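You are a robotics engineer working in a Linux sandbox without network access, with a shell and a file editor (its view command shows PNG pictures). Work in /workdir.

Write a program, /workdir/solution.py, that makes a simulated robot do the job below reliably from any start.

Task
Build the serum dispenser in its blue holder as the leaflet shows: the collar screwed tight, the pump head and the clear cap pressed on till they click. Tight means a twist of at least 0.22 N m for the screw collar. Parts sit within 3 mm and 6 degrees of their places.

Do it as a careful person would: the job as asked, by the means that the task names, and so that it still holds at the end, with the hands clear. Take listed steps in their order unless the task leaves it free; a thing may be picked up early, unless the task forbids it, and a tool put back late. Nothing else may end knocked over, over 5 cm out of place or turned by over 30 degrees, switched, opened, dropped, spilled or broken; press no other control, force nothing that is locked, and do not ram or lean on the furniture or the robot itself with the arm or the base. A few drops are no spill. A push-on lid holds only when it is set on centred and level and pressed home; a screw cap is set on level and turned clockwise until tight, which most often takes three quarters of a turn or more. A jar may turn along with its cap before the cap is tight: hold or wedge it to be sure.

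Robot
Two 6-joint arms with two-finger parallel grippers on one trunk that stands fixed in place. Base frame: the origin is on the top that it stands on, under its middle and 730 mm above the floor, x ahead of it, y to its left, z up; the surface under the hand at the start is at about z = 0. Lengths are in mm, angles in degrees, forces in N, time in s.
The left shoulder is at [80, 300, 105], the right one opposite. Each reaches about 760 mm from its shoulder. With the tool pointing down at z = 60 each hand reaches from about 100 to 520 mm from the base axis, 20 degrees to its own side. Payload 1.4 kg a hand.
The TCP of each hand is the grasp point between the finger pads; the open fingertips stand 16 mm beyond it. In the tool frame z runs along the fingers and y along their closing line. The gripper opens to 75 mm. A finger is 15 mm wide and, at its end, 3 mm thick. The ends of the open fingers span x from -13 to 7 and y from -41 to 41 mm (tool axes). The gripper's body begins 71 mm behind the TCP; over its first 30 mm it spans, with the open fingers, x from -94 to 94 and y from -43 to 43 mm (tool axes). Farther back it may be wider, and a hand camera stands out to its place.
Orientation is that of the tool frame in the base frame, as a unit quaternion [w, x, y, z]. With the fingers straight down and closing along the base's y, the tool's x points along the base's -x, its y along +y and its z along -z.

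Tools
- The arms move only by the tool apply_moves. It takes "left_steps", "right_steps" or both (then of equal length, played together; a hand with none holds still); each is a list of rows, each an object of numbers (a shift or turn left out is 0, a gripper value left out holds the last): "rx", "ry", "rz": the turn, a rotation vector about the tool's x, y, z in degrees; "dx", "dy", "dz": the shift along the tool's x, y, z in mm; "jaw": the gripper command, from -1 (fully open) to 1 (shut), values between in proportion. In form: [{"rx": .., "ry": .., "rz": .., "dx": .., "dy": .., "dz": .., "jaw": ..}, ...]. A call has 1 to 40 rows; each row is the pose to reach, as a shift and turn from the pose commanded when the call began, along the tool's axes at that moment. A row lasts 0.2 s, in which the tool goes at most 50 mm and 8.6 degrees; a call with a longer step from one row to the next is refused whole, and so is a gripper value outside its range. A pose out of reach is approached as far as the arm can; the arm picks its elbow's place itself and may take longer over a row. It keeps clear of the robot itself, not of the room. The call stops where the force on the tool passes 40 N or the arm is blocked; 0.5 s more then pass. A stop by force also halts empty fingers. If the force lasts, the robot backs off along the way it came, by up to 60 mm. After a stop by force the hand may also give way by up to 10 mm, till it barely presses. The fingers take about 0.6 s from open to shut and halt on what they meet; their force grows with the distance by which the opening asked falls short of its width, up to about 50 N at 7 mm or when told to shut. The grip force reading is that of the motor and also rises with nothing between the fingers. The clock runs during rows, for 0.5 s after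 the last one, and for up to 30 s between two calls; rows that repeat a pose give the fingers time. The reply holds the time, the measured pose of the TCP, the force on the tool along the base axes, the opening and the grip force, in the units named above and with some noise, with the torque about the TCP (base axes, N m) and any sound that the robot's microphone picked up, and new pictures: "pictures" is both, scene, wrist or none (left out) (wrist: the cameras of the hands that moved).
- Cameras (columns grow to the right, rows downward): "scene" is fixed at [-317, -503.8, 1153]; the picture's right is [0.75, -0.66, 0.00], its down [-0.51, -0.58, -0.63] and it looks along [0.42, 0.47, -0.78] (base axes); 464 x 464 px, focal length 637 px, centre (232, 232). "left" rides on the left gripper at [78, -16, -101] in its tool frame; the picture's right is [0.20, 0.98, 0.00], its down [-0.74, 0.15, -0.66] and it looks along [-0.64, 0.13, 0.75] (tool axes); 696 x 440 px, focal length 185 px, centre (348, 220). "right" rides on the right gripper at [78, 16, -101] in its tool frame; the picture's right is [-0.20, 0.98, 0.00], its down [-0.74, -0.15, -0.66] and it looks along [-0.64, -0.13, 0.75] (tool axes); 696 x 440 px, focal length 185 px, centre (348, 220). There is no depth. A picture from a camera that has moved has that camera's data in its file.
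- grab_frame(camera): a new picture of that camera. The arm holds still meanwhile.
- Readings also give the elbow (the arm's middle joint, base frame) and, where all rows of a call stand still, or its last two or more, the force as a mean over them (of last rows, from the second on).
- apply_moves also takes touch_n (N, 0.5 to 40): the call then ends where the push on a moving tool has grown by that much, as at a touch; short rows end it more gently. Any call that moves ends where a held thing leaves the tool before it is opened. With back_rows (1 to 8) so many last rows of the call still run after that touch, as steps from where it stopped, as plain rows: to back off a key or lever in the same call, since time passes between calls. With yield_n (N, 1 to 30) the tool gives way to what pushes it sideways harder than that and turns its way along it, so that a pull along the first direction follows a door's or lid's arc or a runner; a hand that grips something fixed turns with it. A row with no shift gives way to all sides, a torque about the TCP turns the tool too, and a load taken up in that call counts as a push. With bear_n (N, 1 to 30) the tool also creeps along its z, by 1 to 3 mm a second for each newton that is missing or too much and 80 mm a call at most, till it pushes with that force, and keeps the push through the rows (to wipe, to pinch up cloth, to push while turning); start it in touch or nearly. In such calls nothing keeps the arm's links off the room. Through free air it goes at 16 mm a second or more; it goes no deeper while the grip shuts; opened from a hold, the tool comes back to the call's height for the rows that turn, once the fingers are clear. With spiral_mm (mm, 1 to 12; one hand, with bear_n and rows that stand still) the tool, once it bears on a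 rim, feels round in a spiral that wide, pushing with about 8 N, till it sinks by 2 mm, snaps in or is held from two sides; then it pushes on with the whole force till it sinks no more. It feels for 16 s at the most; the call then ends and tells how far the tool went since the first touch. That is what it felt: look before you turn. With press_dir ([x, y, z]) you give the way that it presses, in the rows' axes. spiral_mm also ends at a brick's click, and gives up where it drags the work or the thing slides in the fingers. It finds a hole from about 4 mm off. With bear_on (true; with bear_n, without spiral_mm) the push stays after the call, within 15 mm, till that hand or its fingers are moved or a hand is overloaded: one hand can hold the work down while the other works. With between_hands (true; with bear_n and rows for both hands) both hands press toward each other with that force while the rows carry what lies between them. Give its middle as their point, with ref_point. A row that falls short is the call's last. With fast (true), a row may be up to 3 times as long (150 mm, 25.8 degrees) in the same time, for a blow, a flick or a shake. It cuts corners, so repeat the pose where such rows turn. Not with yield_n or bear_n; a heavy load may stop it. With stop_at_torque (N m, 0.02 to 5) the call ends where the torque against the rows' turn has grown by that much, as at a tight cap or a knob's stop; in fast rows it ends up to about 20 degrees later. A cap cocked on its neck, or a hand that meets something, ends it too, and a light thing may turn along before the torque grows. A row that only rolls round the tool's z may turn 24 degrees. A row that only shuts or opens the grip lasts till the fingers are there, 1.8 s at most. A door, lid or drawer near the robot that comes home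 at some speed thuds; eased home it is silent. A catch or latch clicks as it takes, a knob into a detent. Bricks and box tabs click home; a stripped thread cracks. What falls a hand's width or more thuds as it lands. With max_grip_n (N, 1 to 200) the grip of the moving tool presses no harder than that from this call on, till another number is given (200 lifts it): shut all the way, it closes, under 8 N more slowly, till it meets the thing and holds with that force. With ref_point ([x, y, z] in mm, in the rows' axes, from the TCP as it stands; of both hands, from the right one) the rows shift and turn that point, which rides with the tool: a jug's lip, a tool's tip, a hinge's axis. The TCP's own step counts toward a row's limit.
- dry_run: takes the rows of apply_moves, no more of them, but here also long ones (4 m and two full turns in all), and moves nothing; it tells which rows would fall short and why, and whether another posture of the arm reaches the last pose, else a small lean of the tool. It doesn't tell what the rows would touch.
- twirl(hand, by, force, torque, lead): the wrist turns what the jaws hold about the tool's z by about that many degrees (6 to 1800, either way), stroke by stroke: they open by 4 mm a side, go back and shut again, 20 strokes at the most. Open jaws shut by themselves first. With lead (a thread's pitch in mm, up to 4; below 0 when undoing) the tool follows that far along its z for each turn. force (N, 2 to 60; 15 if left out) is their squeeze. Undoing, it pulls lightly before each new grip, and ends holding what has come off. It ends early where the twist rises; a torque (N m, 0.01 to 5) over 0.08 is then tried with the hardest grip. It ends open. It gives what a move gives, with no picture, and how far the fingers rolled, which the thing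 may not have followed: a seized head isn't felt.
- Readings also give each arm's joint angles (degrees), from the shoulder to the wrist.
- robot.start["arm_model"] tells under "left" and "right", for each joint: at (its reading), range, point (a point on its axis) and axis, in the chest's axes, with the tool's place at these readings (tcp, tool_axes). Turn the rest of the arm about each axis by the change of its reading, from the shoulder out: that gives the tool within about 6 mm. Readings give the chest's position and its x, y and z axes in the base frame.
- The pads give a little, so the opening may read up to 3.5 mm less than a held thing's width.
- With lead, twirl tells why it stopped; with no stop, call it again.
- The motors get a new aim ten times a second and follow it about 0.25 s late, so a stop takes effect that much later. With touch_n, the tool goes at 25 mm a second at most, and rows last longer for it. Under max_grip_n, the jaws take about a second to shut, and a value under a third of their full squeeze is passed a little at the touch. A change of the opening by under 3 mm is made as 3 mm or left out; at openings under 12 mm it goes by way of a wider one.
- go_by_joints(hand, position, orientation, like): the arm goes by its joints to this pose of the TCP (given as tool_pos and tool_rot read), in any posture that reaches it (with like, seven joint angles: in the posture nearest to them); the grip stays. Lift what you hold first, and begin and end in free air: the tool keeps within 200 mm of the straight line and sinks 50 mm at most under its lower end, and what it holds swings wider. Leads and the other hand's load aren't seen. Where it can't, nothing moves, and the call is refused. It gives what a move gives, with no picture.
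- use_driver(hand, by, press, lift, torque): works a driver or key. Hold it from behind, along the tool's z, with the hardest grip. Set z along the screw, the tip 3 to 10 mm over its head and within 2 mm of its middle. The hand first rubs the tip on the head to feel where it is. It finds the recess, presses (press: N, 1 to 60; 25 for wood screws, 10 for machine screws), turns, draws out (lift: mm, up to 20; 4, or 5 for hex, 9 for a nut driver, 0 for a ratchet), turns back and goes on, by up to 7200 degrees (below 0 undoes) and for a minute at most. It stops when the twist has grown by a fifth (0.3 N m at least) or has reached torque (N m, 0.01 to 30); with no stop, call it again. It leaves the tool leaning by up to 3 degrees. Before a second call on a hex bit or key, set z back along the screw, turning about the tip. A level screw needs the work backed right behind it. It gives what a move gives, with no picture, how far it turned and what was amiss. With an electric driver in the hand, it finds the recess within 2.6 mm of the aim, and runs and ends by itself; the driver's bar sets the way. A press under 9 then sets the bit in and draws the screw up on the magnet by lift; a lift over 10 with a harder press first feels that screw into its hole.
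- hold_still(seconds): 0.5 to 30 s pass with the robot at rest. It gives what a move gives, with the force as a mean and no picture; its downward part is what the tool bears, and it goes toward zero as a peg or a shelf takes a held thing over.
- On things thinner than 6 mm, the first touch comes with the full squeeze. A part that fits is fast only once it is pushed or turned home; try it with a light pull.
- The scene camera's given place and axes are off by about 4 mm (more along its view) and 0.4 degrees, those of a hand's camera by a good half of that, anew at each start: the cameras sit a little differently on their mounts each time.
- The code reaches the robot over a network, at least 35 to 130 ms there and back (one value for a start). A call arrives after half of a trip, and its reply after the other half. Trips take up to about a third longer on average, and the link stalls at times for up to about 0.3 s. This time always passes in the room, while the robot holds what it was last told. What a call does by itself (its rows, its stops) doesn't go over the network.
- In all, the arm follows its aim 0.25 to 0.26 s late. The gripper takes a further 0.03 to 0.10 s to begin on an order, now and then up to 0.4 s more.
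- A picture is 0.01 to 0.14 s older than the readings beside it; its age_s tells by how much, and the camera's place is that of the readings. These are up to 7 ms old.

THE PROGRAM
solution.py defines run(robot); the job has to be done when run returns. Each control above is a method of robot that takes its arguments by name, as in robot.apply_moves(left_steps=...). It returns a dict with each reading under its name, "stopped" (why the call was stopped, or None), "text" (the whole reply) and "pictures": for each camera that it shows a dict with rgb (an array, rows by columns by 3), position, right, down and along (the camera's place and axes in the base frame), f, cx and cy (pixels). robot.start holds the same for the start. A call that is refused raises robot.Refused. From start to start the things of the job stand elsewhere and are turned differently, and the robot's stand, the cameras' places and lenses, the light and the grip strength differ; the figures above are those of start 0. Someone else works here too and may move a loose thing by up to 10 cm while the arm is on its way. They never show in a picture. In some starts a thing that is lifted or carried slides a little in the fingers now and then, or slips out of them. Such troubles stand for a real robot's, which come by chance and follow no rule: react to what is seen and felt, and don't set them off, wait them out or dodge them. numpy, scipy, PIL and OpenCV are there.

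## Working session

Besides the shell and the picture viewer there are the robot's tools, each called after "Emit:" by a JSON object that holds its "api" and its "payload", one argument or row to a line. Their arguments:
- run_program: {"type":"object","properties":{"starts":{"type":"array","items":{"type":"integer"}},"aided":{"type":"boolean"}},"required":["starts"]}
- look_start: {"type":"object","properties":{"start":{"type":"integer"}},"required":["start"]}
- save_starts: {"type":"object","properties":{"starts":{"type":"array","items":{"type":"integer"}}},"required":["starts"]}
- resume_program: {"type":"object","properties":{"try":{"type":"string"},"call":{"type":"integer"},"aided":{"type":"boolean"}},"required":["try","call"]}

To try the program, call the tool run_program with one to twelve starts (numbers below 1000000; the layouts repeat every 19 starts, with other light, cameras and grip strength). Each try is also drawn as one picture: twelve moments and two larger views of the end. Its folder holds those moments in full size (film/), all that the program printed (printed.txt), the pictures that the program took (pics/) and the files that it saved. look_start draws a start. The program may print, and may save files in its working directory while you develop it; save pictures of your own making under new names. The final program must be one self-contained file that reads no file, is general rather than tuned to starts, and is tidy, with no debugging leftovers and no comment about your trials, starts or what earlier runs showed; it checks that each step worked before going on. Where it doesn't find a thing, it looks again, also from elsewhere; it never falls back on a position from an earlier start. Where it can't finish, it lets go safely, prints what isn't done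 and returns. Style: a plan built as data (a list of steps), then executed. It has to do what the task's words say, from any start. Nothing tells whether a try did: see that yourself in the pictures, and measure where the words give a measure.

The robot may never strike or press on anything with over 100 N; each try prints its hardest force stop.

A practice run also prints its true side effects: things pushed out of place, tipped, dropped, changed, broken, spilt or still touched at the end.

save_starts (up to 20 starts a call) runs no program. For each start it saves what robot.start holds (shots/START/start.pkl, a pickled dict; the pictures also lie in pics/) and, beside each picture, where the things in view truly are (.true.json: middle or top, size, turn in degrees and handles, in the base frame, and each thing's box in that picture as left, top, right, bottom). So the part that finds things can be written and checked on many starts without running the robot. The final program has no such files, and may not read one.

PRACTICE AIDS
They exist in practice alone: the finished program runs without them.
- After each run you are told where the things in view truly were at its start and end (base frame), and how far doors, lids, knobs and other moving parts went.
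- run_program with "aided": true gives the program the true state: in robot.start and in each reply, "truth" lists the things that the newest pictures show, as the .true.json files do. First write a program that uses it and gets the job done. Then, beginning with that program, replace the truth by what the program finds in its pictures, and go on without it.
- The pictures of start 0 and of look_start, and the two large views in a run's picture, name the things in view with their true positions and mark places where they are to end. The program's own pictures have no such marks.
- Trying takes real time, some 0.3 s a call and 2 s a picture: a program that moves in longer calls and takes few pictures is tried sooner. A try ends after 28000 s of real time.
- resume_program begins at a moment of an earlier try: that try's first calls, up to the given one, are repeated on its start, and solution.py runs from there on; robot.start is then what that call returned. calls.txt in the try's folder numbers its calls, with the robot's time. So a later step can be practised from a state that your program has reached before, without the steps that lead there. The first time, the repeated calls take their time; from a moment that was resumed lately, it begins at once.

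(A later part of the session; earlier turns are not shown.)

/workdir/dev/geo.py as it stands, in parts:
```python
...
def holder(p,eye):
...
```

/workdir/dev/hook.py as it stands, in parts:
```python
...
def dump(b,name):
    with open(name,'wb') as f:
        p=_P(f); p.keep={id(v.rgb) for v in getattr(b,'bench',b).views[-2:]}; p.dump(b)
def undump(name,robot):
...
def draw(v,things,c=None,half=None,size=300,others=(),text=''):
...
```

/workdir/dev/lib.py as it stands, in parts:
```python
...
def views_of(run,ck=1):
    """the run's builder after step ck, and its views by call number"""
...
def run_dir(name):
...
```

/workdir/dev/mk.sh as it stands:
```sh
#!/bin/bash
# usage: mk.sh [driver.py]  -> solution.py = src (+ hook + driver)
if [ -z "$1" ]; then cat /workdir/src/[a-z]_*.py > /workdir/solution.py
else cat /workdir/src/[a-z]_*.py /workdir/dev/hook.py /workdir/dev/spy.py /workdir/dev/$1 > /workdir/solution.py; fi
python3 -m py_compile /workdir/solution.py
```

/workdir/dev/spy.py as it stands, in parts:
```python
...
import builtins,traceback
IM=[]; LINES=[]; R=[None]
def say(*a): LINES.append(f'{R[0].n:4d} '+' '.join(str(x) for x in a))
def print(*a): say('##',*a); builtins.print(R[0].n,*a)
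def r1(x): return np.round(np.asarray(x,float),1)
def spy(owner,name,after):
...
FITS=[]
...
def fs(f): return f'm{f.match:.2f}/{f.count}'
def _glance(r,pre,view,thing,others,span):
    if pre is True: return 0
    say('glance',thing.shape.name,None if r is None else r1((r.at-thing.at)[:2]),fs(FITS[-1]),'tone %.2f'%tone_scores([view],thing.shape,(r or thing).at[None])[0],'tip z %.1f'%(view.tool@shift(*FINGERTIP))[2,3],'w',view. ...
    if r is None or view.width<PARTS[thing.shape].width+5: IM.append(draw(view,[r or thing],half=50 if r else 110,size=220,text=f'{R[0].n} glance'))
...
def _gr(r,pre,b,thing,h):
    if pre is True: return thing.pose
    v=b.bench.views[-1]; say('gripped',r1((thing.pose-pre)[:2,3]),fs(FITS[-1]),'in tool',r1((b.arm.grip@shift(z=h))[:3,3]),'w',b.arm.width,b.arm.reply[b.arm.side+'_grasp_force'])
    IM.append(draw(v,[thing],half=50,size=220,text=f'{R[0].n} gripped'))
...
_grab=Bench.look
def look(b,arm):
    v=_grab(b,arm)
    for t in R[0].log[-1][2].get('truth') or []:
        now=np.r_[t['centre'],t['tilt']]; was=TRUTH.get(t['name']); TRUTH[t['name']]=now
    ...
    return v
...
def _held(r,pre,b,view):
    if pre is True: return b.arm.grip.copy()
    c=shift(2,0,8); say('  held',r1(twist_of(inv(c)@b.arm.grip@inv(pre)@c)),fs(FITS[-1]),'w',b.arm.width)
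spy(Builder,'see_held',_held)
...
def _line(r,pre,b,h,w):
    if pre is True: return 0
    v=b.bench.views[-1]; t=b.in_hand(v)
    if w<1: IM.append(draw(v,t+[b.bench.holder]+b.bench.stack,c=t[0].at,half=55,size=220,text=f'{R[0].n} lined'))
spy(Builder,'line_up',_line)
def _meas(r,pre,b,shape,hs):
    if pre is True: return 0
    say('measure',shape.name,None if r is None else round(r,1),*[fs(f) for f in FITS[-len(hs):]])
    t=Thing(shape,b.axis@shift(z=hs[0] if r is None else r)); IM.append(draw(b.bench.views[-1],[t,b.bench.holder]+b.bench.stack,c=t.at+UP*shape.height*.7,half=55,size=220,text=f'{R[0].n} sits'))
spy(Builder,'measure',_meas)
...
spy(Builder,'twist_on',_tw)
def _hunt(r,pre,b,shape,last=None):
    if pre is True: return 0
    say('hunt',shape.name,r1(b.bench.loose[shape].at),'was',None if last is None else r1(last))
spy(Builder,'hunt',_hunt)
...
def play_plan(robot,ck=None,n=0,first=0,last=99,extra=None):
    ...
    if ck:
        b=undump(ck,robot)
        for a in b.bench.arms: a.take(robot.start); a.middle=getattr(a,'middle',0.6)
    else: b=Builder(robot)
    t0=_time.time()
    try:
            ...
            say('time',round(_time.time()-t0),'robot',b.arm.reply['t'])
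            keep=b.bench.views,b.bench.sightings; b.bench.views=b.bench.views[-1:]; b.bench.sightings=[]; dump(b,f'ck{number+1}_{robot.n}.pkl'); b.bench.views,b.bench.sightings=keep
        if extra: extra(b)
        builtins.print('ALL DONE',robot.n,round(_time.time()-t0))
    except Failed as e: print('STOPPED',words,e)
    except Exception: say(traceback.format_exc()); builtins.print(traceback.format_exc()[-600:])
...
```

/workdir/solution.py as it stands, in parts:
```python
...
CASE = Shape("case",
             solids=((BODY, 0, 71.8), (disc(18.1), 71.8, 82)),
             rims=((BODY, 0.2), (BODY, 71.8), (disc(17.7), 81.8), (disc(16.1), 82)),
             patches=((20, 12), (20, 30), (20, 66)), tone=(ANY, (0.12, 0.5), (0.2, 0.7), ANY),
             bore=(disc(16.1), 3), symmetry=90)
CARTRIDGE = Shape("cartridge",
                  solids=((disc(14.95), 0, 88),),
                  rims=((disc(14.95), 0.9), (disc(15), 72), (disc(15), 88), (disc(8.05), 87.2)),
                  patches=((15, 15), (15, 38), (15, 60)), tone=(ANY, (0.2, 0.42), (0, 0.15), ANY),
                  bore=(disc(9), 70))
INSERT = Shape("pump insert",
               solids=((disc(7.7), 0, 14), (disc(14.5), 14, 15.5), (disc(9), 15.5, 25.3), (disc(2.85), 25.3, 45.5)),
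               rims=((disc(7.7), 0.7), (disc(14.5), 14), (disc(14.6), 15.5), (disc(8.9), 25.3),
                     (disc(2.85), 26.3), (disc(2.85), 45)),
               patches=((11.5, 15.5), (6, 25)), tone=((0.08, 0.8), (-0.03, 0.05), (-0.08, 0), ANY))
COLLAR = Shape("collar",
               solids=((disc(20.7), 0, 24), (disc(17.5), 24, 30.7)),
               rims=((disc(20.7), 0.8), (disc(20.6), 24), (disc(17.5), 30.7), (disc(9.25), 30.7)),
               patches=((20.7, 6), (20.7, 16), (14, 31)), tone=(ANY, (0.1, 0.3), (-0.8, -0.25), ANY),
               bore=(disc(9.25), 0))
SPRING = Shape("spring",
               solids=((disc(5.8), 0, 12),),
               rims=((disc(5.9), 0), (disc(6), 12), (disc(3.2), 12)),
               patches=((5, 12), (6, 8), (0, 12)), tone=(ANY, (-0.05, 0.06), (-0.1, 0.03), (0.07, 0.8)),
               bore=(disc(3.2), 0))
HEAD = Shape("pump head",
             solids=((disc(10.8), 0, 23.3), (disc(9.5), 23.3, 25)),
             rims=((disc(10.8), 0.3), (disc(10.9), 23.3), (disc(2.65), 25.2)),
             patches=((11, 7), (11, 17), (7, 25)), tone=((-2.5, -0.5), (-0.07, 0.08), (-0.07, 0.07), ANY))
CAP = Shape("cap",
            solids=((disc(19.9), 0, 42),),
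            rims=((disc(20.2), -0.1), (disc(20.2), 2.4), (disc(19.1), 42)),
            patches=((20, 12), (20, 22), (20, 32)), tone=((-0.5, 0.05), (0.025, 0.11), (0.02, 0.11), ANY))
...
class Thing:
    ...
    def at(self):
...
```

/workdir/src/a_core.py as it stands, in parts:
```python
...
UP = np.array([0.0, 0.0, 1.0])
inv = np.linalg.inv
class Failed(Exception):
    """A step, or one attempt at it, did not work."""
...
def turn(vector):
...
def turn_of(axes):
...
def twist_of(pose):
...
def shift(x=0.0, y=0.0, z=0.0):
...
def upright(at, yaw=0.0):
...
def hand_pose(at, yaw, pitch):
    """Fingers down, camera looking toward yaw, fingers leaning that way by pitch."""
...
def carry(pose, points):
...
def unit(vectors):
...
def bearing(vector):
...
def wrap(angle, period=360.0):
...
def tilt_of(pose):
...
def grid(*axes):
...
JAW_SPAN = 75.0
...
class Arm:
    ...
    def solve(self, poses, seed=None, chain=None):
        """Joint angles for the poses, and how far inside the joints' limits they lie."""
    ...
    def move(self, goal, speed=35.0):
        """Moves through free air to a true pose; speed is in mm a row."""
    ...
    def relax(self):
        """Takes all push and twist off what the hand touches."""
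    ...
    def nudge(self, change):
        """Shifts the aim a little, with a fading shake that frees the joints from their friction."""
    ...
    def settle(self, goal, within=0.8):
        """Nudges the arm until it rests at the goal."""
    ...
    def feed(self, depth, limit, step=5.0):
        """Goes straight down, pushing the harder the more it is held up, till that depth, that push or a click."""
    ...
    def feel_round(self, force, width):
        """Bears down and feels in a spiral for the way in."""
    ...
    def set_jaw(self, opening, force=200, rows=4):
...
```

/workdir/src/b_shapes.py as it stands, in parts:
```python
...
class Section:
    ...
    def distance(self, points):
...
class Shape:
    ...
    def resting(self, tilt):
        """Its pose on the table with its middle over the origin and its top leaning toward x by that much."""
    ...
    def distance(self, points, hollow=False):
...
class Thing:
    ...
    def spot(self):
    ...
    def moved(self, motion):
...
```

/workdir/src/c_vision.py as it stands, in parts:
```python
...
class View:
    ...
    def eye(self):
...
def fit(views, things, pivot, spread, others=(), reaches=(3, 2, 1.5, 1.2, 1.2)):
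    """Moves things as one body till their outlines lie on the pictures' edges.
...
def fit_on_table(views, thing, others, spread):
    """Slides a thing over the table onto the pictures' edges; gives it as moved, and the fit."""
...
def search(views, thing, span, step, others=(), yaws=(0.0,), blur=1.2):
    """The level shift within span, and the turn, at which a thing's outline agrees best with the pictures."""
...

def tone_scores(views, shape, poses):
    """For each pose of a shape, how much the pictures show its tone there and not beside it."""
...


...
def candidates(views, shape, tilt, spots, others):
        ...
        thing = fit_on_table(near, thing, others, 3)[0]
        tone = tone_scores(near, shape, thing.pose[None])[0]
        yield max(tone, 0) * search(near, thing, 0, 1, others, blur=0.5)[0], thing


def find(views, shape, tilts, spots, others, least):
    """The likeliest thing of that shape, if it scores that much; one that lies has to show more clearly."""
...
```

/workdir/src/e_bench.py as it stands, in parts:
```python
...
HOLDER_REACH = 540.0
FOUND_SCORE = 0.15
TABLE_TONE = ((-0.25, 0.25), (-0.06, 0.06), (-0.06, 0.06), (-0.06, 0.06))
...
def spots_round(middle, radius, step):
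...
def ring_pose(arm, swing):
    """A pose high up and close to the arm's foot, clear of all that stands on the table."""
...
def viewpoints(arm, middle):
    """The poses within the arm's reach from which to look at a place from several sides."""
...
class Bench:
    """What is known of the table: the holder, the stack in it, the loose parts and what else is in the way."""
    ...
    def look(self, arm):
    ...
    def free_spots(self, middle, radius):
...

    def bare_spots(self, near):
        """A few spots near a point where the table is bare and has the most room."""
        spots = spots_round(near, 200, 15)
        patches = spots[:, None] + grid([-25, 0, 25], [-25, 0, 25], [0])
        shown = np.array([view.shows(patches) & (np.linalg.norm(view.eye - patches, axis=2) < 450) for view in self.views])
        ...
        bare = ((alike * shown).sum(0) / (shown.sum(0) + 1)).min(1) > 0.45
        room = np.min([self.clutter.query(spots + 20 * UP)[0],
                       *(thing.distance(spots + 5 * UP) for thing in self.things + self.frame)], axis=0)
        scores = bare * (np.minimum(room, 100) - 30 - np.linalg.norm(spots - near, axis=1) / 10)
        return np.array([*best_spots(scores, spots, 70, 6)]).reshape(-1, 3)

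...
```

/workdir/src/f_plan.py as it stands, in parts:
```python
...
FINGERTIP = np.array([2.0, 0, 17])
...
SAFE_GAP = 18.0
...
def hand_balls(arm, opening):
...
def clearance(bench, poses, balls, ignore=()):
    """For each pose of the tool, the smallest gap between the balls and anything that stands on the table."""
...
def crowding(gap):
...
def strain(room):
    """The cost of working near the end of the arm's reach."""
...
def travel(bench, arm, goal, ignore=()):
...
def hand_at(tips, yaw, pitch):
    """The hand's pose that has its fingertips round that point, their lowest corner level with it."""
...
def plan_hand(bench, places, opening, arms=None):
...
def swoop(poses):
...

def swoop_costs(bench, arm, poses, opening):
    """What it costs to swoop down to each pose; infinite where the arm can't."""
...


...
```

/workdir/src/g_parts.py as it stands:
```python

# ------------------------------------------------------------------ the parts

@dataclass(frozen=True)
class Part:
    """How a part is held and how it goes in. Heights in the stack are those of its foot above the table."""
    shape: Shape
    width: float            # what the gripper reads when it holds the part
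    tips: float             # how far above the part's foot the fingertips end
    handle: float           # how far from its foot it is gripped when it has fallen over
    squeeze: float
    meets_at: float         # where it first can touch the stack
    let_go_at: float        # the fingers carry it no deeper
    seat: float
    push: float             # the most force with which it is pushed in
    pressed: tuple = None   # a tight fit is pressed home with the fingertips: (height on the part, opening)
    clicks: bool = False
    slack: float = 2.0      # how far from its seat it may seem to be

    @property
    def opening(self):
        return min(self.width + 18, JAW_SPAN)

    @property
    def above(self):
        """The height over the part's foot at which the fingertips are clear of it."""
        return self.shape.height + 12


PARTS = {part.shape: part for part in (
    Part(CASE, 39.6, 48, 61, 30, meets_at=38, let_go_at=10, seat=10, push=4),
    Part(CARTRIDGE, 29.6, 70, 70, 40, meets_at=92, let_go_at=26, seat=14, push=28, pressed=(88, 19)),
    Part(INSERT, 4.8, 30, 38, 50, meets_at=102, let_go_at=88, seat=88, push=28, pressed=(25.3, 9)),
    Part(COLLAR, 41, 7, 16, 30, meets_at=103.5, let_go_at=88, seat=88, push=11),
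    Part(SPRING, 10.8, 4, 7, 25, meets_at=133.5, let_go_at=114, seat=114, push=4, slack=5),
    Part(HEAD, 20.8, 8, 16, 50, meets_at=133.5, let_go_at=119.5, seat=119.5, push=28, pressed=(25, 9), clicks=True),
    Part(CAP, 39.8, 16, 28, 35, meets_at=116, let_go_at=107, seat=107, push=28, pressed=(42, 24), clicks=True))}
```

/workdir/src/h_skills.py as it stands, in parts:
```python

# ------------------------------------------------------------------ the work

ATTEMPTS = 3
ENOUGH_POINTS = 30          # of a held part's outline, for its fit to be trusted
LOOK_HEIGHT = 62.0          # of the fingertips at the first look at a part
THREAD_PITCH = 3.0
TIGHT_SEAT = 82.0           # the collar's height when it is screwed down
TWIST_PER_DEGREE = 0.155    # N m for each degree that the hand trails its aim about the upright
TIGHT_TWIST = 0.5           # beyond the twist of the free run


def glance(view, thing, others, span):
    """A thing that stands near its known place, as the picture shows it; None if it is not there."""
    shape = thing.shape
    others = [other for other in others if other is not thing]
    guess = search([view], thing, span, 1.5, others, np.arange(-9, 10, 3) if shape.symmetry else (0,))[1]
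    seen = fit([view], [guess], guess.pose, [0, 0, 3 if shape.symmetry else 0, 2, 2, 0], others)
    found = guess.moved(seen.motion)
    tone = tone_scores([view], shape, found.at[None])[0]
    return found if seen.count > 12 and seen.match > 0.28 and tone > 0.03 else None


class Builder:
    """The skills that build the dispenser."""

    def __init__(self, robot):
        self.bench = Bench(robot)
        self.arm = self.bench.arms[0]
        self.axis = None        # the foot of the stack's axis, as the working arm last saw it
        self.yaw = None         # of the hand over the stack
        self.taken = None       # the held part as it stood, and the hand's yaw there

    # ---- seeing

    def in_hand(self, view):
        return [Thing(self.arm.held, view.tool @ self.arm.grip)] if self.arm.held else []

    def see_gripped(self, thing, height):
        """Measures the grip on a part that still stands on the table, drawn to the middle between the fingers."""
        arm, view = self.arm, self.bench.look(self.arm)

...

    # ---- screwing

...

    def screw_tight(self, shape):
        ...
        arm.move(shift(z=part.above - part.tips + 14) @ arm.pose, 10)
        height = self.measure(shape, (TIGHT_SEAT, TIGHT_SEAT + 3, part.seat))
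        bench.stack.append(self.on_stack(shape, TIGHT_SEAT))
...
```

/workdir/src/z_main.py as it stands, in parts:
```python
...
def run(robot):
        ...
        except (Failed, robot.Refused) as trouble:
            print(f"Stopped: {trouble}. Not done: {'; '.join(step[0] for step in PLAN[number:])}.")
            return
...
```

```bash
cd /workdir && python3 - <<'EOF'
def sub(path, a, b, n=1):
    s=open(path).read(); assert s.count(a)>=1,(path,a); open(path,'w').write(s.replace(a,b) if n==0 else s.replace(a,b,n))
C='src/c_vision.py'
sub(C,'''def tone_scores(''','''def clarity(views, thing, others):
    """How well a thing's outline agrees with the pictures' edges where it is, up to 1."""
    return search(views, thing, 0, 1, others, blur=0.5)[0]


def tone_scores(''')
sub(C,'''        tone = tone_scores(near, shape, thing.pose[None])[0]
        yield max(tone, 0) * search(near, thing, 0, 1, others, blur=0.5)[0], thing
''','''        yield max(tone_scores(near, shape, thing.pose[None])[0], 0) * clarity(near, thing, others), thing
''')
open('src/g_parts.py','w').write('''

# ------------------------------------------------------------------ the parts

@dataclass(frozen=True)
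class Part:
    """How a part is held and how it goes in. Heights in the stack are those of its foot above the table."""
    shape: Shape
    width: float            # what the gripper reads when it holds the part
    tips: float             # how far above the part's foot the fingertips end
    handle: float           # how far from its foot it is gripped when it has fallen over
    squeeze: float
    meets_at: float         # where it first can touch the stack
    let_go_at: float        # the fingers carry it no deeper
    seat: float
    push: float             # the most force with which it is pushed in
    pressed: tuple = None   # a tight fit is pressed home with the fingertips: (height on the part, opening)
    clicks: bool = False
    shows: float = 0.4      # the least clarity of its outline on the stack
    slack: float = 2.2      # how far from its seat it may seem to be

    @property
    def opening(self):
        return min(self.width + 18, JAW_SPAN)

    @property
    def above(self):
        """The height over the part's foot at which the fingertips are clear of it."""
        return self.shape.height + 12


PARTS = {part.shape: part for part in (
    Part(CASE, width=39.6, tips=48, handle=61, squeeze=30, meets_at=38, let_go_at=10, seat=10, push=4),
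    Part(CARTRIDGE, width=29.6, tips=70, handle=70, squeeze=40, meets_at=92, let_go_at=26, seat=14, push=28,
         pressed=(88, 19), shows=0.5),
    Part(INSERT, width=4.8, tips=30, handle=38, squeeze=50, meets_at=102, let_go_at=88, seat=88, push=28,
         pressed=(25.3, 9), shows=0.37),
    Part(COLLAR, width=41, tips=7, handle=16, squeeze=30, meets_at=103.5, let_go_at=88, seat=88, push=11),
    Part(SPRING, width=10.8, tips=4, handle=7, squeeze=25, meets_at=133.5, let_go_at=114, seat=114, push=4,
         shows=0.16, slack=5),
    Part(HEAD, width=20.8, tips=8, handle=16, squeeze=50, meets_at=133.5, let_go_at=119.5, seat=119.5, push=28,
         pressed=(25, 9), clicks=True),
    Part(CAP, width=39.8, tips=16, handle=28, squeeze=35, meets_at=116, let_go_at=107, seat=107, push=28,
         pressed=(42, 24), clicks=True, shows=0.32))}
''')
old=open('src/h_skills.py').read()
screw=old[old.index('    # ---- screwing'):]
open('src/h_skills.py','w').write('''

# ------------------------------------------------------------------ the work

ATTEMPTS = 5
ENOUGH_POINTS = 30          # of a held part's outline, for its fit to be trusted
LOOK_HEIGHT = 62.0          # of the fingertips at the first look at a part
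PADS = shift(2, 0, 8)       # in the tool frame
THREAD_PITCH = 3.0
TIGHT_SEAT = 82.0           # the collar's height when it is screwed down
TWIST_PER_DEGREE = 0.155    # N m for each degree that the hand trails its aim about the upright
TIGHT_TWIST = 0.5           # beyond the twist of the free run


def glance(view, thing, others, span):
    """A thing that rests near its known place, as the picture shows it; None if it is not there."""
    others = [other for other in others if other is not thing]
    guess = search([view], thing, span, 1.5, others, np.arange(-9, 10, 3) if thing.symmetry else (0,))[1]
    found, seen = fit_on_table([view], guess, others, 2)
    tone = tone_scores([view], thing.shape, found.pose[None])[0]
    return found if seen.count > 12 and seen.match > 0.28 and tone > 0.03 else None


class Builder:
    """The skills that build the dispenser."""

    def __init__(self, robot):
        self.bench = Bench(robot)
        self.arm = self.bench.arms[0]
        self.axis = None        # the foot of the stack's axis, as the working arm last saw it
        self.yaw = None         # of the hand over the stack
        self.first_grip = None  # the held part in the tool frame, as it was gripped or has slid since

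    # ---- seeing

    def in_hand(self, view):
        return [Thing(self.arm.held, view.tool @ self.arm.grip)] if self.arm.held else []

    def see_gripped(self, thing, height):
        """Measures the grip on a part that still rests on the table, drawn to the middle between the fingers."""
        arm, view = self.arm, self.bench.look(self.arm)

        def aside(pose):
            return (inv(view.tool) @ pose @ shift(z=height))[1, 3]

        thing = thing.moved(shift(*view.tool[:2, 1] * (arm.middle - aside(thing.pose))))
        found, seen = fit_on_table([view], thing, self.bench.things, 2)
        if seen.count >= ENOUGH_POINTS:
            thing, arm.middle = found, aside(found.pose)
        arm.held, arm.held_width = thing.shape, arm.width
        arm.grip = self.first_grip = inv(view.tool) @ thing.pose

    def see_held(self, view):
        """Measures how the held part sits in the fingers, and whether it has slid down in them."""
        thing, pads = Thing(self.arm.held, view.tool @ self.first_grip), view.tool @ PADS
        seen = fit([view], [thing], pads, [0.3, 0.7, 1, 0.7, 0.3, 1.5], self.bench.things)
        if seen.count < ENOUGH_POINTS:
            return
        self.arm.grip = inv(view.tool) @ seen.motion @ thing.pose
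        least = seen.match + 0.15
        for drop in shift(z=-np.arange(3, 13, 3.0)):
            slid = fit([view], [thing.moved(drop)], drop @ pads, [0.3, 1.5, 1, 1, 0.3, 1.5], self.bench.things)
            if slid.match > least:
                least = slid.match
                self.arm.grip = self.first_grip = inv(view.tool) @ slid.motion @ drop @ thing.pose

    def see_stack(self, view):
        """Measures where the holder is for this arm, and where the stack stands in it."""
        bench, held = self.bench, self.in_hand(view)
        drift = fit([view], [bench.holder], bench.holder.pose, [0.15, 0.15, 0.3, 1, 1, 0.7], bench.stack + held).motion
        stack = [thing.moved(drift) for thing in bench.stack]
        if stack:
            seen = fit([view], stack, stack[0].pose, [0, 0, 2, 1, 1, 0], [bench.holder.moved(drift)] + held)
            for thing in bench.stack:
                thing.pose = inv(drift) @ seen.motion @ drift @ thing.pose
        base = (bench.stack or [bench.holder])[0]
        self.axis = drift @ upright(base.at * [1, 1, 0], bearing(base.pose[:3, 0]))
        return drift

    def measure(self, part, heights):
        """The height, near one of those given, at which a part sits on the stack; None if it is not seen there.

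        Where the first look fails, the hand turns and looks again from another side.
        """
        arm = self.arm
        spread = [0.3, 0.3, 0, 0.25, 0.25, 2] if self.bench.stack else [0, 0, 3, 1.5, 1.5, 1]
        for again in (False, True):
            if again:
                self.turn_aside()
            view = self.bench.look(arm)
            drift = self.see_stack(view)
            others = [thing.moved(drift) for thing in self.bench.things]
            guesses = [Thing(part.shape, self.axis @ shift(z=height)) for height in heights]
            fitted = [guess.moved(fit([view], [guess], guess.pose, spread, others).motion) for guess in guesses]
            scores = [clarity([view], thing, others) for thing in fitted]
            if max(scores) > part.shows:
                return (inv(self.axis) @ fitted[np.argmax(scores)].pose)[2, 3]
        return None

    def hunt(self, shape):
        """Looks for a loose part, standing or lying: round the hand first, then all over the table."""
        bench = self.bench
        tours = [(self.arm, self.arm.pose[:3, 3] * [1, 1, 0], 160)] + [(arm, bench.holder.at, 420) for arm in bench.workers]
        for arm, middle, radius in tours:
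            self.use(arm)
            views, found, reach, spots = [], None, middle - arm.foot, bench.free_spots(middle, radius)
            for pose in viewpoints(arm, arm.foot + unit(reach) * np.clip(np.linalg.norm(reach), 280, 380)):
                if not found and clearance(bench, pose, hand_balls(arm, arm.opening)) > SAFE_GAP:
                    travel(bench, arm, pose)
                    views.append(bench.look(arm))
                    found = len(views) > 2 and find(views, shape, [0], spots, bench.things, 2 * FOUND_SCORE)
            found = found or find(views, shape, [0, *shape.tilts], spots, bench.things, FOUND_SCORE)
            if found:
                bench.loose[shape] = found
                return
        raise Failed(f"the {shape.name} was not found")

    # ---- moving

    def use(self, arm):
        """Parks the arm that worked last if it is the other one's turn."""
        if arm is not self.arm:
            self.park()
            self.arm = arm

    def park(self):
        poses = (ring_pose(self.arm, swing * self.arm.outward) for swing in (25, -25, -50))
        goal = next(pose for pose in poses if np.linalg.norm((pose[:3, 3] - self.bench.holder.at)[:2]) > 150)
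        travel(self.bench, self.arm, goal)

    def turn_aside(self):
        """Turns the empty hand about the upright, to the side where it has more room."""
        arm = self.arm
        poses = upright(arm.pose[:3, 3] + 5 * UP, np.array([-40.0, 40.0])) @ shift(*-arm.pose[:3, 3]) @ arm.pose
        gaps = clearance(self.bench, poses, hand_balls(arm, arm.opening), self.bench.stack)
        costs = strain(arm.solve(poses)[1]) + crowding(gaps)
        if costs.min() < 5:
            arm.move(poses[costs.argmin()])

    def let_go(self, opening, rise):
        """Takes the push off, opens the fingers and draws the hand straight up."""
        arm = self.arm
        arm.held = None
        arm.relax()
        arm.set_jaw(opening)
        arm.move(shift(z=rise) @ arm.pose, 10)

    def carrying(self, foot, yaw):
        """The pose of the hand, at about that yaw, that stands the held part on that foot."""
        arm = self.arm
        spin = yaw + 90 - bearing((foot @ inv(arm.grip))[:3, 1])
        if arm.held.symmetry:
            spin -= wrap(spin, arm.held.symmetry)
        return foot @ upright(np.zeros(3), spin) @ inv(arm.grip)

    def over_stack(self, height):
        return self.carrying(self.axis @ shift(z=height), self.yaw)

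    @property
    def foot_height(self):
        return (inv(self.axis) @ self.arm.pose @ self.arm.grip)[2, 3]

    @property
    def stack_top(self):
        return max(thing.at[2] + thing.shape.height for thing in [self.bench.holder, *self.bench.stack])

    def on_stack(self, shape, height):
        base = (self.bench.stack or [self.bench.holder])[0]
        return Thing(shape, shift(z=height - base.at[2]) @ base.pose)

    # ---- taking from the table

    def take(self, part, stations, height):
        """Grips a loose part that far from its foot, following it by eye through three poses of the hand."""
        bench, arm, thing = self.bench, self.arm, self.bench.loose[part.shape]
        arm.opening = part.opening
        travel(bench, arm, stations[0])
        far, near, hold = inv(thing.pose) @ stations
        try:
            for station, rise, span, speed in ((far, 0, 12, 12), (near, 0, 6, 12), (hold, 5, 3, 8)):
                arm.move(shift(z=rise) @ thing.pose @ station, speed)
                seen = glance(bench.look(arm), thing, bench.things, span)
                if seen is None:
                    raise Failed(f"the {part.shape.name} was not where it had been")
                thing.pose = seen.pose
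            arm.settle(shift(z=3) @ thing.pose @ hold)
            arm.nudge((thing.pose @ hold)[:3, 3] - arm.pose[:3, 3])
            arm.set_jaw(0, part.squeeze, 7)
            if abs(arm.width - part.width) > 3:
                raise Failed(f"the {part.shape.name} was not gripped")
        except Failed:
            arm.set_jaw(part.opening)
            arm.move(thing.pose @ far, 12)
            raise
        finally:
            del bench.loose[part.shape]
        self.see_gripped(thing, height)

    def set_down(self, part, place):
        """Carries the held part to a place on the table, feels it touch and lets go."""
        arm = self.arm
        goal = place @ inv(arm.grip)
        far, near, _ = swoop(goal)
        travel(self.bench, arm, far)
        arm.move(near, 8)
        arm.move(shift(z=14) @ goal, 8)
        arm.settle(shift(z=12) @ goal, 1.5)
        arm.feed(22, 3)
        left = Thing(part.shape, place)
        self.bench.loose[part.shape] = left if left.lies else Thing(part.shape, upright(place[:3, 3] * [1, 1, 0], bearing(place[:3, 1])))
        self.let_go(part.opening, 15)
        arm.move(far, 12)

    def stand_up(self, part):
        """Grips a part that has fallen over and sets it on its foot, or lays it where that can be done."""
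        bench, pose = self.bench, self.bench.loose[part.shape].pose
        overlap = min((pose @ shift(z=part.handle))[2, 3] - 2, 10)
        yaws, pitches = grid([0, 180], np.arange(-120, 121, 6)).T
        holds = hand_pose(part.handle * UP, yaws, pitches) @ shift(*(overlap * UP - FINGERTIP))
        arm, hold, place = plan_set_down(bench, part, pose, holds, bench.workers)
        self.use(arm)
        self.take(part, swoop(pose @ hold), part.handle)
        arm.move(swoop(arm.pose)[0], 8)
        self.set_down(part, place)

    def free_hand(self):
        """Sets down whatever the hand still holds."""
        arm = self.arm
        if arm.held:
            part = PARTS[arm.held]
            self.set_down(part, plan_set_down(self.bench, part, arm.pose @ arm.grip, inv([arm.grip]), [arm])[2])

    def pick(self, part):
        """Finds a part, stands it up if it lies, and grips it so that it can go on the stack."""
        bench, shape = self.bench, part.shape
        if shape not in bench.loose:
            self.hunt(shape)
        for _ in range(3):
            if bench.loose[shape].lies:
                self.stand_up(part)
        thing = bench.loose[shape]
        if thing.lies:
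            raise Failed(f"the {shape.name} could not be stood up")
        heights = np.array([max(LOOK_HEIGHT, part.above + 20), part.above - 4, part.tips])
        at_stack = part.tips + np.array([part.let_go_at, max(self.stack_top, part.meets_at) + 8])
        places = [(thing, heights, [thing]), (self.on_stack(shape, 0), at_stack, [thing, bench.holder, *bench.stack])]
        arm, pitch, yaw, self.yaw = plan_hand(bench, places, part.opening)
        self.use(arm)
        self.take(part, shift(z=heights) @ hand_at(thing.at, yaw, pitch), part.tips)

    # ---- putting on the stack

    def line_up(self, height, within):
        """Brings the held part to that height over the stack's axis by eye."""
        arm = self.arm
        arm.move(self.over_stack(height), 8)
        arm.nudge(np.zeros(3))
        for gain in (1, 1, 0.8, 0.7, 0.6, 0.6, 0.5, 0.5, 0):
            view = self.bench.look(arm)
            self.see_held(view)
            self.see_stack(view)
            goal = self.over_stack(height)
            miss = carry(self.axis, height * UP[None])[0] - (view.tool @ arm.grip)[:3, 3]
            if np.linalg.norm(turn_of(goal[:3, :3] @ arm.pose[:3, :3].T)) > 1.5:
                arm.move(goal, 8)
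                arm.nudge(np.zeros(3))
            elif gain and np.linalg.norm(miss * [1, 1, 0.15]) > within * (2 - gain):
                arm.nudge(gain * miss)
            else:
                break

    def push_in(self, part, feel):
        """Pushes the lined-up part in, if need be feeling for the way; tells whether it went in."""
        arm = self.arm
        clicks, depth = arm.clicks, part.let_go_at - (3 if part.let_go_at == part.seat else 0)
        if not feel:
            arm.feed(self.foot_height - depth, part.push)
        if arm.clicks == clicks and self.foot_height > part.let_go_at + 3 and (feel or not part.pressed):
            arm.relax()
            arm.feel_round(min(part.push, 10), 3)
            if arm.clicks == clicks:
                arm.feed(self.foot_height - depth, part.push)
        return arm.clicks > clicks or self.foot_height < (part.meets_at + part.let_go_at) / 2 + 3

    def put(self, part):
        """Carries the held part to the stack and leaves it there; gives the height at which it left the fingers."""
        arm = self.arm
        self.axis = self.on_stack(part.shape, 0).pose
        clear = max(self.stack_top, part.meets_at) + 6
        travel(self.bench, arm, self.over_stack(clear + 6))
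        with suppress(Slipped):
            for feel in (False, True, True):
                if clear > part.meets_at + 6:
                    self.line_up(clear, 1.2)
                self.line_up(part.meets_at + 6, 0.45)
                if self.push_in(part, feel):
                    break
                arm.relax()
                arm.move(self.over_stack(clear), 8)
            else:
                raise Failed(f"the {part.shape.name} did not go in")
        height = self.foot_height
        self.let_go(part.opening, part.above - part.tips + 3)
        return height

    def press(self, part, height):
        """Presses a part on the stack home with the fingertips."""
        bench, (spot, opening) = self.bench, part.pressed
        thing = self.on_stack(part.shape, 0)
        start = height + part.above
        arm, pitch, yaw = plan_hand(bench, [(thing, [start, part.seat + spot], [bench.holder, *bench.stack])],
                                    opening, [self.arm])
        arm.move(shift(z=max(start - (arm.pose @ shift(*FINGERTIP))[2, 3], 0)) @ arm.pose, 10)
        arm.opening = opening
        goal = hand_at(self.axis[:3, 3] + (start - 6) * UP, yaw, pitch)
        arm.move(goal, 10)
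        arm.settle(goal)
        arm.feed(start - 6 - part.seat - spot + 3, 30)
        arm.relax()
        arm.move(shift(z=4) @ goal, 10)
        arm.set_jaw(part.opening)

    def seat(self, part, left_at, clicks):
        """Checks that a part sits in its place on the stack, and presses it home if it does not yet."""
        highest = max(left_at, part.seat) + 7 if part.pressed else part.seat + 1
        for presses_left in (2, 1, 0):
            height = self.measure(part, np.arange(part.seat, highest, 3))
            clicked = part.clicks and self.arm.clicks > clicks
            if height is None:
                if clicked:
                    return
                raise Failed(f"the {part.shape.name} is not seen on the stack")
            if abs(height - part.seat) < part.slack and (clicked or not part.clicks or not presses_left):
                return
            if not (part.pressed and presses_left):
                raise Failed(f"the {part.shape.name} does not go home")
            self.press(part, height)

    def fit_part(self, shape):
        """Fetches a part, puts it in its place on the stack and checks that it sits there."""
        part = PARTS[shape]
        for _ in range(ATTEMPTS):
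            try:
                self.free_hand()
                self.pick(part)
                clicks = self.arm.clicks
                self.seat(part, self.put(part), clicks)
            except Failed as trouble:
                print(f"Trying again: {trouble}.")
            else:
                self.bench.stack.append(self.on_stack(shape, part.seat))
                return
        raise Failed(f"the {shape.name} could not be put in")

'''+screw.replace("self.measure(shape, (TIGHT","self.measure(part, (TIGHT")+'''
    def withdraw(self):
        """Leaves nothing in the fingers and takes the hand away, as far as that can be done."""
        with suppress(Failed, self.bench.robot.Refused):
            self.free_hand()
        with suppress(Failed, self.bench.robot.Refused):
            if not self.arm.held and self.bench.clutter:
                self.let_go(min(self.arm.width + 18, JAW_SPAN), 10)
                self.park()
''')
sub('src/z_main.py','''            print(f"Stopped''','''            builder.withdraw()
            print(f"Stopped''')
EOF
dev/mk.sh && cat dev/hook.py | head -5
```

```text
import pickle,glob,json,copy,time as _time
class Log:
    def __init__(s,robot,base=0):
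        s._r=robot; s.start=robot.start; s.Refused=robot.Refused; s.log=[('start',{},robot.start)]; s.base=base
```

```bash
cd /workdir && python3 - <<'EOF'
def sub(path, a, b, n=1):
    s=open(path).read(); assert s.count(a)>=1,(path,a); open(path,'w').write(s.replace(a,b) if n==0 else s.replace(a,b,n))
E='src/e_bench.py'; F='src/f_plan.py'; H='src/h_skills.py'
sub(E,'''    def bare_spots(self, near):
        """A few spots near a point where the table is bare and has the most room."""
        spots = spots_round(near, 200, 15)
''','''    def bare_spots(self, thing):
        """A few spots near a thing where the table is bare and has the most room for it."""
        spots = spots_round(thing.spot, 200, 15)
''')
sub(E,'''        room = np.min([self.clutter.query(spots + 20 * UP)[0],
                       *(thing.distance(spots + 5 * UP) for thing in self.things + self.frame)], axis=0)
        scores = bare * (np.minimum(room, 100) - 30 - np.linalg.norm(spots - near, axis=1) / 10)
''','''        gaps = [other.distance(spots + 5 * UP) for other in self.things + self.frame if other is not thing]
        room = np.min([*gaps, self.clutter.query(spots + 20 * UP)[0]], axis=0) - thing.shape.height / 2
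        scores = bare * (np.minimum(room, 60) - 5 - np.linalg.norm(spots - thing.spot, axis=1) / 10)
''')
s=open(F).read(); s=s[:s.index('def swoop_costs')]
s+='''def swoop_costs(bench, arm, poses, opening, ignore):
    """What it costs to swoop down to each pose; infinite where the arm can't."""
    steepness = -poses[..., 2, 2]
    costs, gaps, steep = np.full(steepness.shape, np.inf), np.zeros(steepness.shape), steepness > 0.35
    if steep.any():
        gaps[steep] = clearance(bench, swoop(poses[steep]), hand_balls(arm, opening), ignore).min(0)
    free = gaps > 6
    if free.any():
        costs[free] = strain(arm.solve(swoop(poses[free]))[1].min(0)) + crowding(gaps[free]) + 1 / steepness[free]
    return costs


def side_holds(arm, thing, part):
    """The poses of the hand, in a lying part's frame, in which the fingers shut on its handle and nothing else."""
    overlap = min((thing.pose @ shift(z=part.handle))[2, 3] - 2, 10)
    yaws, pitches = grid([0, 180], np.arange(-120, 121, 6)).T
    holds = hand_pose(part.handle * UP, yaws, pitches) @ shift(*(overlap * UP - FINGERTIP))
    balls = hand_balls(arm, part.width + 8)
    return holds[(thing.shape.distance(carry(holds, balls[:, :3])) - balls[:, 3]).min(1) > 0]


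def plan_set_down(bench, thing, holds, opening, arms):
    """The arm, the hold and the place on the table that bring a thing nearest to standing.

    Where no hold serves both its pose and an upright one, it is first laid where one does.
    """
    shape = thing.shape
    rights_itself = np.degrees(np.arctan(shape.solids[0][0].x / shape.height))
    rests = np.array([shape.resting(tilt) for tilt in (0, rights_itself, *shape.tilts)])
    stands = upright(bench.bare_spots(thing)[:, None], np.arange(0, 360, 30.0)).reshape(-1, 4, 4)
    places = (stands @ rests[:, None]).reshape(-1, 4, 4)
    hands = np.r_[[thing.pose], places][:, None] @ holds
    costs = np.stack([swoop_costs(bench, arm, hands, opening, [thing]) for arm in arms], 1)
    to_grip, costs = costs[0] if thing in bench.things else 0, costs[1:]
    to_go = np.repeat([0, 5] + [500] * len(shape.tilts), len(stands))
    for _ in range(2):
        by_hold = (costs + to_go[:, None, None]).min(0, initial=np.inf)
        to_go = np.minimum(to_go, 15 + (costs + by_hold).min((1, 2)))
    yaws = np.stack([wrap(bearing(hands[..., :3, 1]) - 90 - bearing(hands[..., :3, 3] - arm.foot)) for arm in arms], 1)
    totals = to_grip + costs + to_go[:, None, None] + ((yaws[1:] - yaws[0]) / 80) ** 2
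    if not np.isfinite(totals).any():
        raise Failed(f"there is no way to set the {shape.name} down")
    place, arm, hold = np.unravel_index(totals.argmin(), totals.shape)
    return arms[arm], holds[hold], places[place]
'''
open(F,'w').write(s)
s=open(H).read(); a=s.index('        bench, pose = self.bench, self.bench.loose[part.shape].pose'); b=s.index('    def pick(')
s=s[:a]+'''        bench, thing = self.bench, self.bench.loose[part.shape]
        arm, hold, place = plan_set_down(bench, thing, side_holds(self.arm, thing, part), part.opening, bench.workers)
        self.use(arm)
        self.take(part, swoop(thing.pose @ hold), part.handle)
        arm.move(swoop(arm.pose)[0], 8)
        self.set_down(part, place)

    def free_hand(self):
        """Sets down whatever the hand still holds."""
        arm = self.arm
        if arm.held:
            part, thing = PARTS[arm.held], Thing(arm.held, arm.pose @ arm.grip)
            self.set_down(part, plan_set_down(self.bench, thing, inv([arm.grip]), part.opening, [arm])[2])

'''+s[b:]
open(H,'w').write(s)
EOF
cat > dev/p1.py <<'EOF'
from lib import *
import resource
def pitch_of(P): return np.degrees(np.arctan2(P[:3,2]@np.cross(P[:3,1],UP),-P[2,2]))
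def desc(arm,P): r=P[:3,3]-arm.foot; return 'r %.0f yaw %.0f pitch %.0f z %.0f'%(np.hypot(*r[:2]),wrap(bearing(P[:3,1])-90-bearing(r)),pitch_of(P),P[2,3])
rng=np.random.default_rng(0)
for run,sh,tilt,at,yaw in (('030_start6',CASE,90,(348,36),32),('030_start15',CASE,90,(353,294),73),('029_start5',INSERT,64,(74,-92),50),('029_start5',INSERT,111,(74,-92),50),('030_start6',CARTRIDGE,90,(348,36),100),('030_start6',HEAD,90,(348,36),100),('030_start6',SPRING,90,(348,36),-100),('030_start6',COLLAR,90,(348,36),0),('030_start6',CAP,90,(348,36),200)):
    b,V=views_of(run,1); bench=b.bench; bench.views=[v for k,v in V.items() if k<=int(glob.glob(run_dir(run)+'/ck1_*')[0].split('_')[-1][:-4]) and v.arm in bench.workers]
    t=bench.loose[sh]=Thing(sh,upright([*at,0],yaw)@sh.resting(tilt)); part=PARTS[sh]
    print(run,sh.name,tilt,bench.bare_spots(t)[:,:2].round().tolist())
    for _ in range(3):
        t0=time.time()
        try: arm,hold,place=plan_set_down(bench,t,side_holds(b.arm,t,part),part.opening,bench.workers)
        except Failed as e: print(e); break
        print('  ',arm.side,desc(arm,t.pose@hold),'->',desc(arm,place@hold),'tilt %.0f'%tilt_of(place),place[:2,3].round(),'%.0fs'%(time.time()-t0),resource.getrusage(0).ru_maxrss//1024)
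        t=bench.loose[sh]=Thing(sh,place)
        if not t.lies: break
EOF
cd dev; python3 p1.py
```

```text
030_start6 case 90 [[328.0, 196.0], [538.0, 76.0], [358.0, 121.0]]
   left r 397 yaw 72 pitch 18 z 27 -> r 291 yaw 77 pitch 18 z 27 tilt 90 [308. 160.] 8s 279
   left r 293 yaw 76 pitch -30 z 25 -> r 276 yaw 62 pitch 60 z 66 tilt 0 [338. 296.] 15s 385
030_start15 case 90 [[378.0, 364.0], [318.0, 409.0], [423.0, 424.0], [243.0, 409.0], [498.0, 424.0], [198.0, 349.0]]
   left r 301 yaw 69 pitch -36 z 24 -> r 278 yaw 68 pitch 54 z 67 tilt 0 [318. 409.] 14s 399
029_start5 pump insert 64 [[84.0, -112.0], [24.0, -157.0], [129.0, -172.0], [204.0, -187.0], [129.0, 23.0], [264.0, -142.0]]
   right r 223 yaw -33 pitch -16 z 30 -> r 180 yaw -39 pitch 48 z 44 tilt 0 [ 204. -187.] 43s 404
029_start5 pump insert 111 [[84.0, -112.0], [24.0, -157.0], [129.0, -172.0], [204.0, -187.0], [129.0, 23.0], [264.0, -142.0]]
   right r 226 yaw -33 pitch -21 z 17 -> r 191 yaw -36 pitch 26 z 37 tilt 64 [ 184. -187.] 45s 433
   right r 198 yaw -35 pitch -28 z 29 -> r 174 yaw -38 pitch 36 z 45 tilt 0 [ 199. -192.] 32s 433
030_start6 cartridge 90 [[328.0, 196.0], [538.0, 76.0], [358.0, 121.0]]
   left r 369 yaw -40 pitch 30 z 22 -> r 285 yaw 110 pitch -60 z 72 tilt 0 [328. 196.] 7s 433
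030_start6 pump head 90 [[343.0, 151.0], [523.0, 76.0], [268.0, -134.0], [343.0, 226.0], [358.0, 76.0], [268.0, 181.0]]
   left r 385 yaw -38 pitch 42 z 18 -> r 294 yaw -75 pitch -25 z 26 tilt 23 [343. 221.] 15s 433
030_start6 spring 90 [[358.0, 121.0], [298.0, 166.0], [508.0, 106.0], [358.0, 211.0], [238.0, -119.0], [343.0, -149.0]]
   left r 387 yaw 122 pitch -30 z 16 -> r 309 yaw 105 pitch -30 z 16 tilt 90 [358. 217.] 14s 433
   left r 314 yaw -72 pitch -24 z 17 -> r 306 yaw -73 pitch 40 z 20 tilt 26 [353. 209.] 14s 433
030_start6 collar 90 [[343.0, 166.0], [523.0, 76.0], [358.0, 91.0], [223.0, -119.0], [298.0, 226.0], [268.0, 151.0]]
there is no way to set the collar down
030_start6 cap 90 [[343.0, 166.0], [523.0, 76.0], [358.0, 91.0], [268.0, 181.0], [238.0, -119.0], [343.0, -149.0]]
there is no way to set the cap down
```

```bash
cd /workdir && python3 - <<'EOF'
def sub(path, a, b, n=1):
    s=open(path).read(); assert s.count(a)>=1,(path,a); open(path,'w').write(s.replace(a,b) if n==0 else s.replace(a,b,n))
E='src/e_bench.py'; S='dev/spy.py'
sub(E,'''        """A few spots near a thing where the table is bare and has the most room for it."""
        spots = spots_round(thing.spot, 200, 15)
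''','''        """A few spots round the holder, best near a thing, where the table is bare and has room for it."""
        spots = spots_round(self.holder.at, 240, 15)
''')
sub(E,"scores = bare * (np.minimum(room, 60) - 5 - np.linalg.norm(spots - thing.spot, axis=1) / 10)","scores = bare * (np.minimum(room, 60) - 5) / (1 + np.linalg.norm(spots - thing.spot, axis=1) / 200)")
sub(S,"tone_scores([view],thing.shape,(r or thing).at[None])[0]","tone_scores([view],thing.shape,(r or thing).pose[None])[0]")
sub(S,"v=b.bench.views[-1]; say('gripped',r1((thing.pose-pre)[:2,3])","v=LAST[0]; thing=b.in_hand(v)[0]; say('gripped',r1((thing.pose-pre)[:2,3])")
sub(S,"    v=_grab(b,arm)\n","    v=LAST[0]=_grab(b,arm)\n")
sub(S,"IM=[]; LINES=[];","LAST=[None]; IM=[]; LINES=[];")
sub(S,"    if pre is True: return b.arm.grip.copy()\n    c=shift(2,0,8); say('  held',r1(twist_of(inv(c)@b.arm.grip@inv(pre)@c)),fs(FITS[-1]),'w',b.arm.width)","    if pre is True: FITS.clear(); return b.first_grip\n    c=shift(2,0,8); say('  held',r1(twist_of(inv(c)@b.arm.grip@inv(pre)@c)),fs(FITS[0]),*['%.2f'%f.match for f in FITS[1:]],'SLID' if b.first_grip is not pre else '','w',b.arm.width)")
sub(S,"v=b.bench.views[-1]; t=b.in_hand(v)","v=LAST[0]; t=b.in_hand(v)")
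sub(S,"""def _meas(r,pre,b,shape,hs):
    if pre is True: return 0
    say('measure',shape.name,None if r is None else round(r,1),*[fs(f) for f in FITS[-len(hs):]])""","""CL=[]; _cl=clarity
def clarity(*a): CL.append(_cl(*a)); return CL[-1]
def _meas(r,pre,b,part,hs):
    if pre is True: CL.clear(); return 0
    shape=part.shape; say('measure',shape.name,None if r is None else round(r,1),np.round(CL,2))""")
sub(S,"draw(b.bench.views[-1],[t,","draw(LAST[0],[t,")
sub(S,"""def _hunt(r,pre,b,shape,last=None):
    if pre is True: return 0
    say('hunt',shape.name,r1(b.bench.loose[shape].at),'was',None if last is None else r1(last))""","""_cand=candidates
def candidates(views,shape,tilt,*a):
    F=list(_cand(views,shape,tilt,*a)); say('  cand',shape.name,tilt,len(views),*['%.2f%s'%(s,t.spot[:2].round()) for s,t in F]); return F
def pitch_of(P): return np.degrees(np.arctan2(P[:3,2]@np.cross(P[:3,1],UP),-P[2,2]))
def desc(arm,P): r=P[:3,3]-arm.foot; return 'r %.0f yaw %.0f pitch %.0f z %.0f'%(np.hypot(*r[:2]),wrap(bearing(P[:3,1])-90-bearing(r)),pitch_of(P),P[2,3])
def _psd(r,pre,bench,t,*a):
    if pre is True: return 0
    say('plan set down',r[0].side,desc(r[0],t.pose@r[1]),'->',desc(r[0],r[2]@r[1]),'tilt %.0f'%tilt_of(r[2]),r1(r[2][:2,3]))
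spy(None,'plan_set_down',_psd)
def _hunt(r,pre,b,shape):
    if pre is True: return 0
    t=b.bench.loose[shape]; say('hunt',shape.name,r1(t.middle),'tilt %.0f dir %.0f'%(tilt_of(t.pose),bearing(t.pose[:3,2])))
    IM.append(draw(LAST[0],[t],half=80,size=220,text=f'{R[0].n} hunt'))""")
sub(S,"        for a in b.bench.arms: a.take(robot.start); a.middle=getattr(a,'middle',0.6)\n","        for a in b.bench.arms: a.take(robot.start)\n")
sub(S,"keep=b.bench.views,b.bench.sightings; b.bench.views=b.bench.views[-1:]; b.bench.sightings=[]; dump(b,f'ck{number+1}_{robot.n}.pkl'); b.bench.views,b.bench.sightings=keep","keep=b.bench.sightings; b.bench.sightings=[]; dump(b,f'ck{number+1}_{robot.n}.pkl'); b.bench.sightings=keep")
sub(S,"    except Failed as e: print('STOPPED',words,e)","    except Failed as e: print('STOPPED',words,e); b.withdraw()")
sub('dev/hook.py',"p.keep={id(v.rgb) for v in getattr(b,'bench',b).views[-2:]}","p.keep={id(v.rgb) for v in getattr(b,'bench',b).views if name.startswith('ck1_')}")
EOF
cat > dev/w.py <<'EOF'
def run(robot): play_plan(robot)
EOF
dev/mk.sh w.py; cat > dev/sv2.py <<'EOF'
from lib import *
import os
for run in sys.argv[1:]:
    b,V=views_of(run,1); bench=b.bench; n=int(glob.glob(run_dir(run)+'/ck1_*')[0].split('_')[-1][:-4])
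    views=[v for k,v in V.items() if k<=n and v.arm in bench.workers]; was=dict(bench.loose); bench.loose={}; o=run[4:]+' '
    for sh in (CASE, CARTRIDGE, COLLAR, HEAD, CAP, INSERT, SPRING):
        F=sorted(candidates(views,sh,0,bench.free_spots(bench.holder.at,380),bench.things),key=lambda f:-f[0]); bench.loose[sh]=F[0][1]
        o+=' | %s %.2f/%.2f %s'%(sh.name[-4:],F[0][0],F[1][0] if len(F)>1 else 0,'?' if sh not in was else '' if np.linalg.norm(F[0][1].at-was[sh].at)<4 else 'WRONG')
    print(o,flush=True)
EOF
cd dev; export OMP_NUM_THREADS=1 OPENBLAS_NUM_THREADS=1; (python3 sv2.py $(cd ../runs; ls -d 029_* 030_start1[0-3]) > a.txt 2>&1 &  python3 sv2.py $(cd ../runs; ls -d 030_start1[4-8] 030_start[3-9]) > b.txt 2>&1; wait); cat a.txt b.txt
```

```text
start1  | case 0.68/0.01  | idge 0.73/0.01  | llar 0.51/0.03  | head 0.58/0.08  | cap 0.14/0.01  | sert 0.60/0.04  | ring 0.19/0.06 
start11  | case 0.60/0.02  | idge 0.76/0.06  | llar 0.64/0.02  | head 0.55/0.08  | cap 0.52/0.03  | sert 0.45/0.07  | ring 0.30/0.10 
start2  | case 0.59/0.01  | idge 0.70/0.00  | llar 0.52/0.03  | head 0.57/0.09  | cap 0.35/0.00  | sert 0.30/0.07  | ring 0.22/0.04 
start4  | case 0.63/0.01  | idge 0.78/0.03  | llar 0.42/0.02  | head 0.57/0.10  | cap 0.20/0.00  | sert 0.38/0.05  | ring 0.25/0.01 
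start5  | case 0.63/0.01  | idge 0.67/0.03  | llar 0.57/0.03  | head 0.64/0.06  | cap 0.32/0.00  | sert 0.52/0.05  | ring 0.39/0.05 
start7  | case 0.65/0.04  | idge 0.76/0.01  | llar 0.55/0.02  | head 0.52/0.08  | cap 0.22/0.02  | sert 0.59/0.08  | ring 0.33/0.04 
start10  | case 0.65/0.01  | idge 0.67/0.05  | llar 0.47/0.02  | head 0.59/0.06  | cap 0.32/0.00  | sert 0.31/0.02  | ring 0.23/0.03 
start12  | case 0.40/0.01  | idge 0.72/0.03  | llar 0.50/0.02  | head 0.48/0.08  | cap 0.20/0.00  | sert 0.43/0.10  | ring 0.39/0.06 
start13  | case 0.63/0.03  | idge 0.68/0.00  | llar 0.59/0.04  | head 0.59/0.10  | cap 0.33/0.01  | sert 0.42/0.07  | ring 0.07/0.05 ?
start14  | case 0.52/0.02  | idge 0.67/0.06  | llar 0.55/0.04  | head 0.54/0.08  | cap 0.41/0.01  | sert 0.41/0.08  | ring 0.25/0.05 
start15  | case 0.59/0.01  | idge 0.77/0.02  | llar 0.41/0.03  | head 0.59/0.07  | cap 0.21/0.00  | sert 0.56/0.08  | ring 0.35/0.06 
start16  | case 0.50/0.03  | idge 0.76/0.02  | llar 0.59/0.02  | head 0.59/0.07  | cap 0.33/0.01  | sert 0.48/0.08  | ring 0.37/0.08 
start17  | case 0.53/0.07  | idge 0.70/0.04  | llar 0.44/0.02  | head 0.53/0.07  | cap 0.35/0.00  | sert 0.42/0.06  | ring 0.32/0.07 
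start18  | case 0.64/0.02  | idge 0.68/0.05  | llar 0.45/0.05  | head 0.40/0.10  | cap 0.47/0.01  | sert 0.56/0.09  | ring 0.38/0.05 
start3  | case 0.65/0.02  | idge 0.66/0.04  | llar 0.42/0.03  | head 0.50/0.09  | cap 0.31/0.02  | sert 0.29/0.07  | ring 0.30/0.07 
start6  | case 0.64/0.02  | idge 0.72/0.02  | llar 0.61/0.02  | head 0.59/0.09  | cap 0.34/0.00  | sert 0.62/0.05  | ring 0.32/0.05 
start8  | case 0.68/0.04  | idge 0.62/0.05  | llar 0.52/0.01  | head 0.51/0.07  | cap 0.26/0.01  | sert 0.39/0.08  | ring 0.33/0.05 
start9  | case 0.64/0.02  | idge 0.72/0.03  | llar 0.60/0.03  | head 0.41/0.08  | cap 0.26/0.00  | sert 0.47/0.07  | ring 0.20/0.06 
```

```bash
cd /workdir && sed -i 's/^FOUND_SCORE = 0.15/FOUND_SCORE = 0.12/' src/e_bench.py && dev/mk.sh w.py
```

```text
(no output)
```

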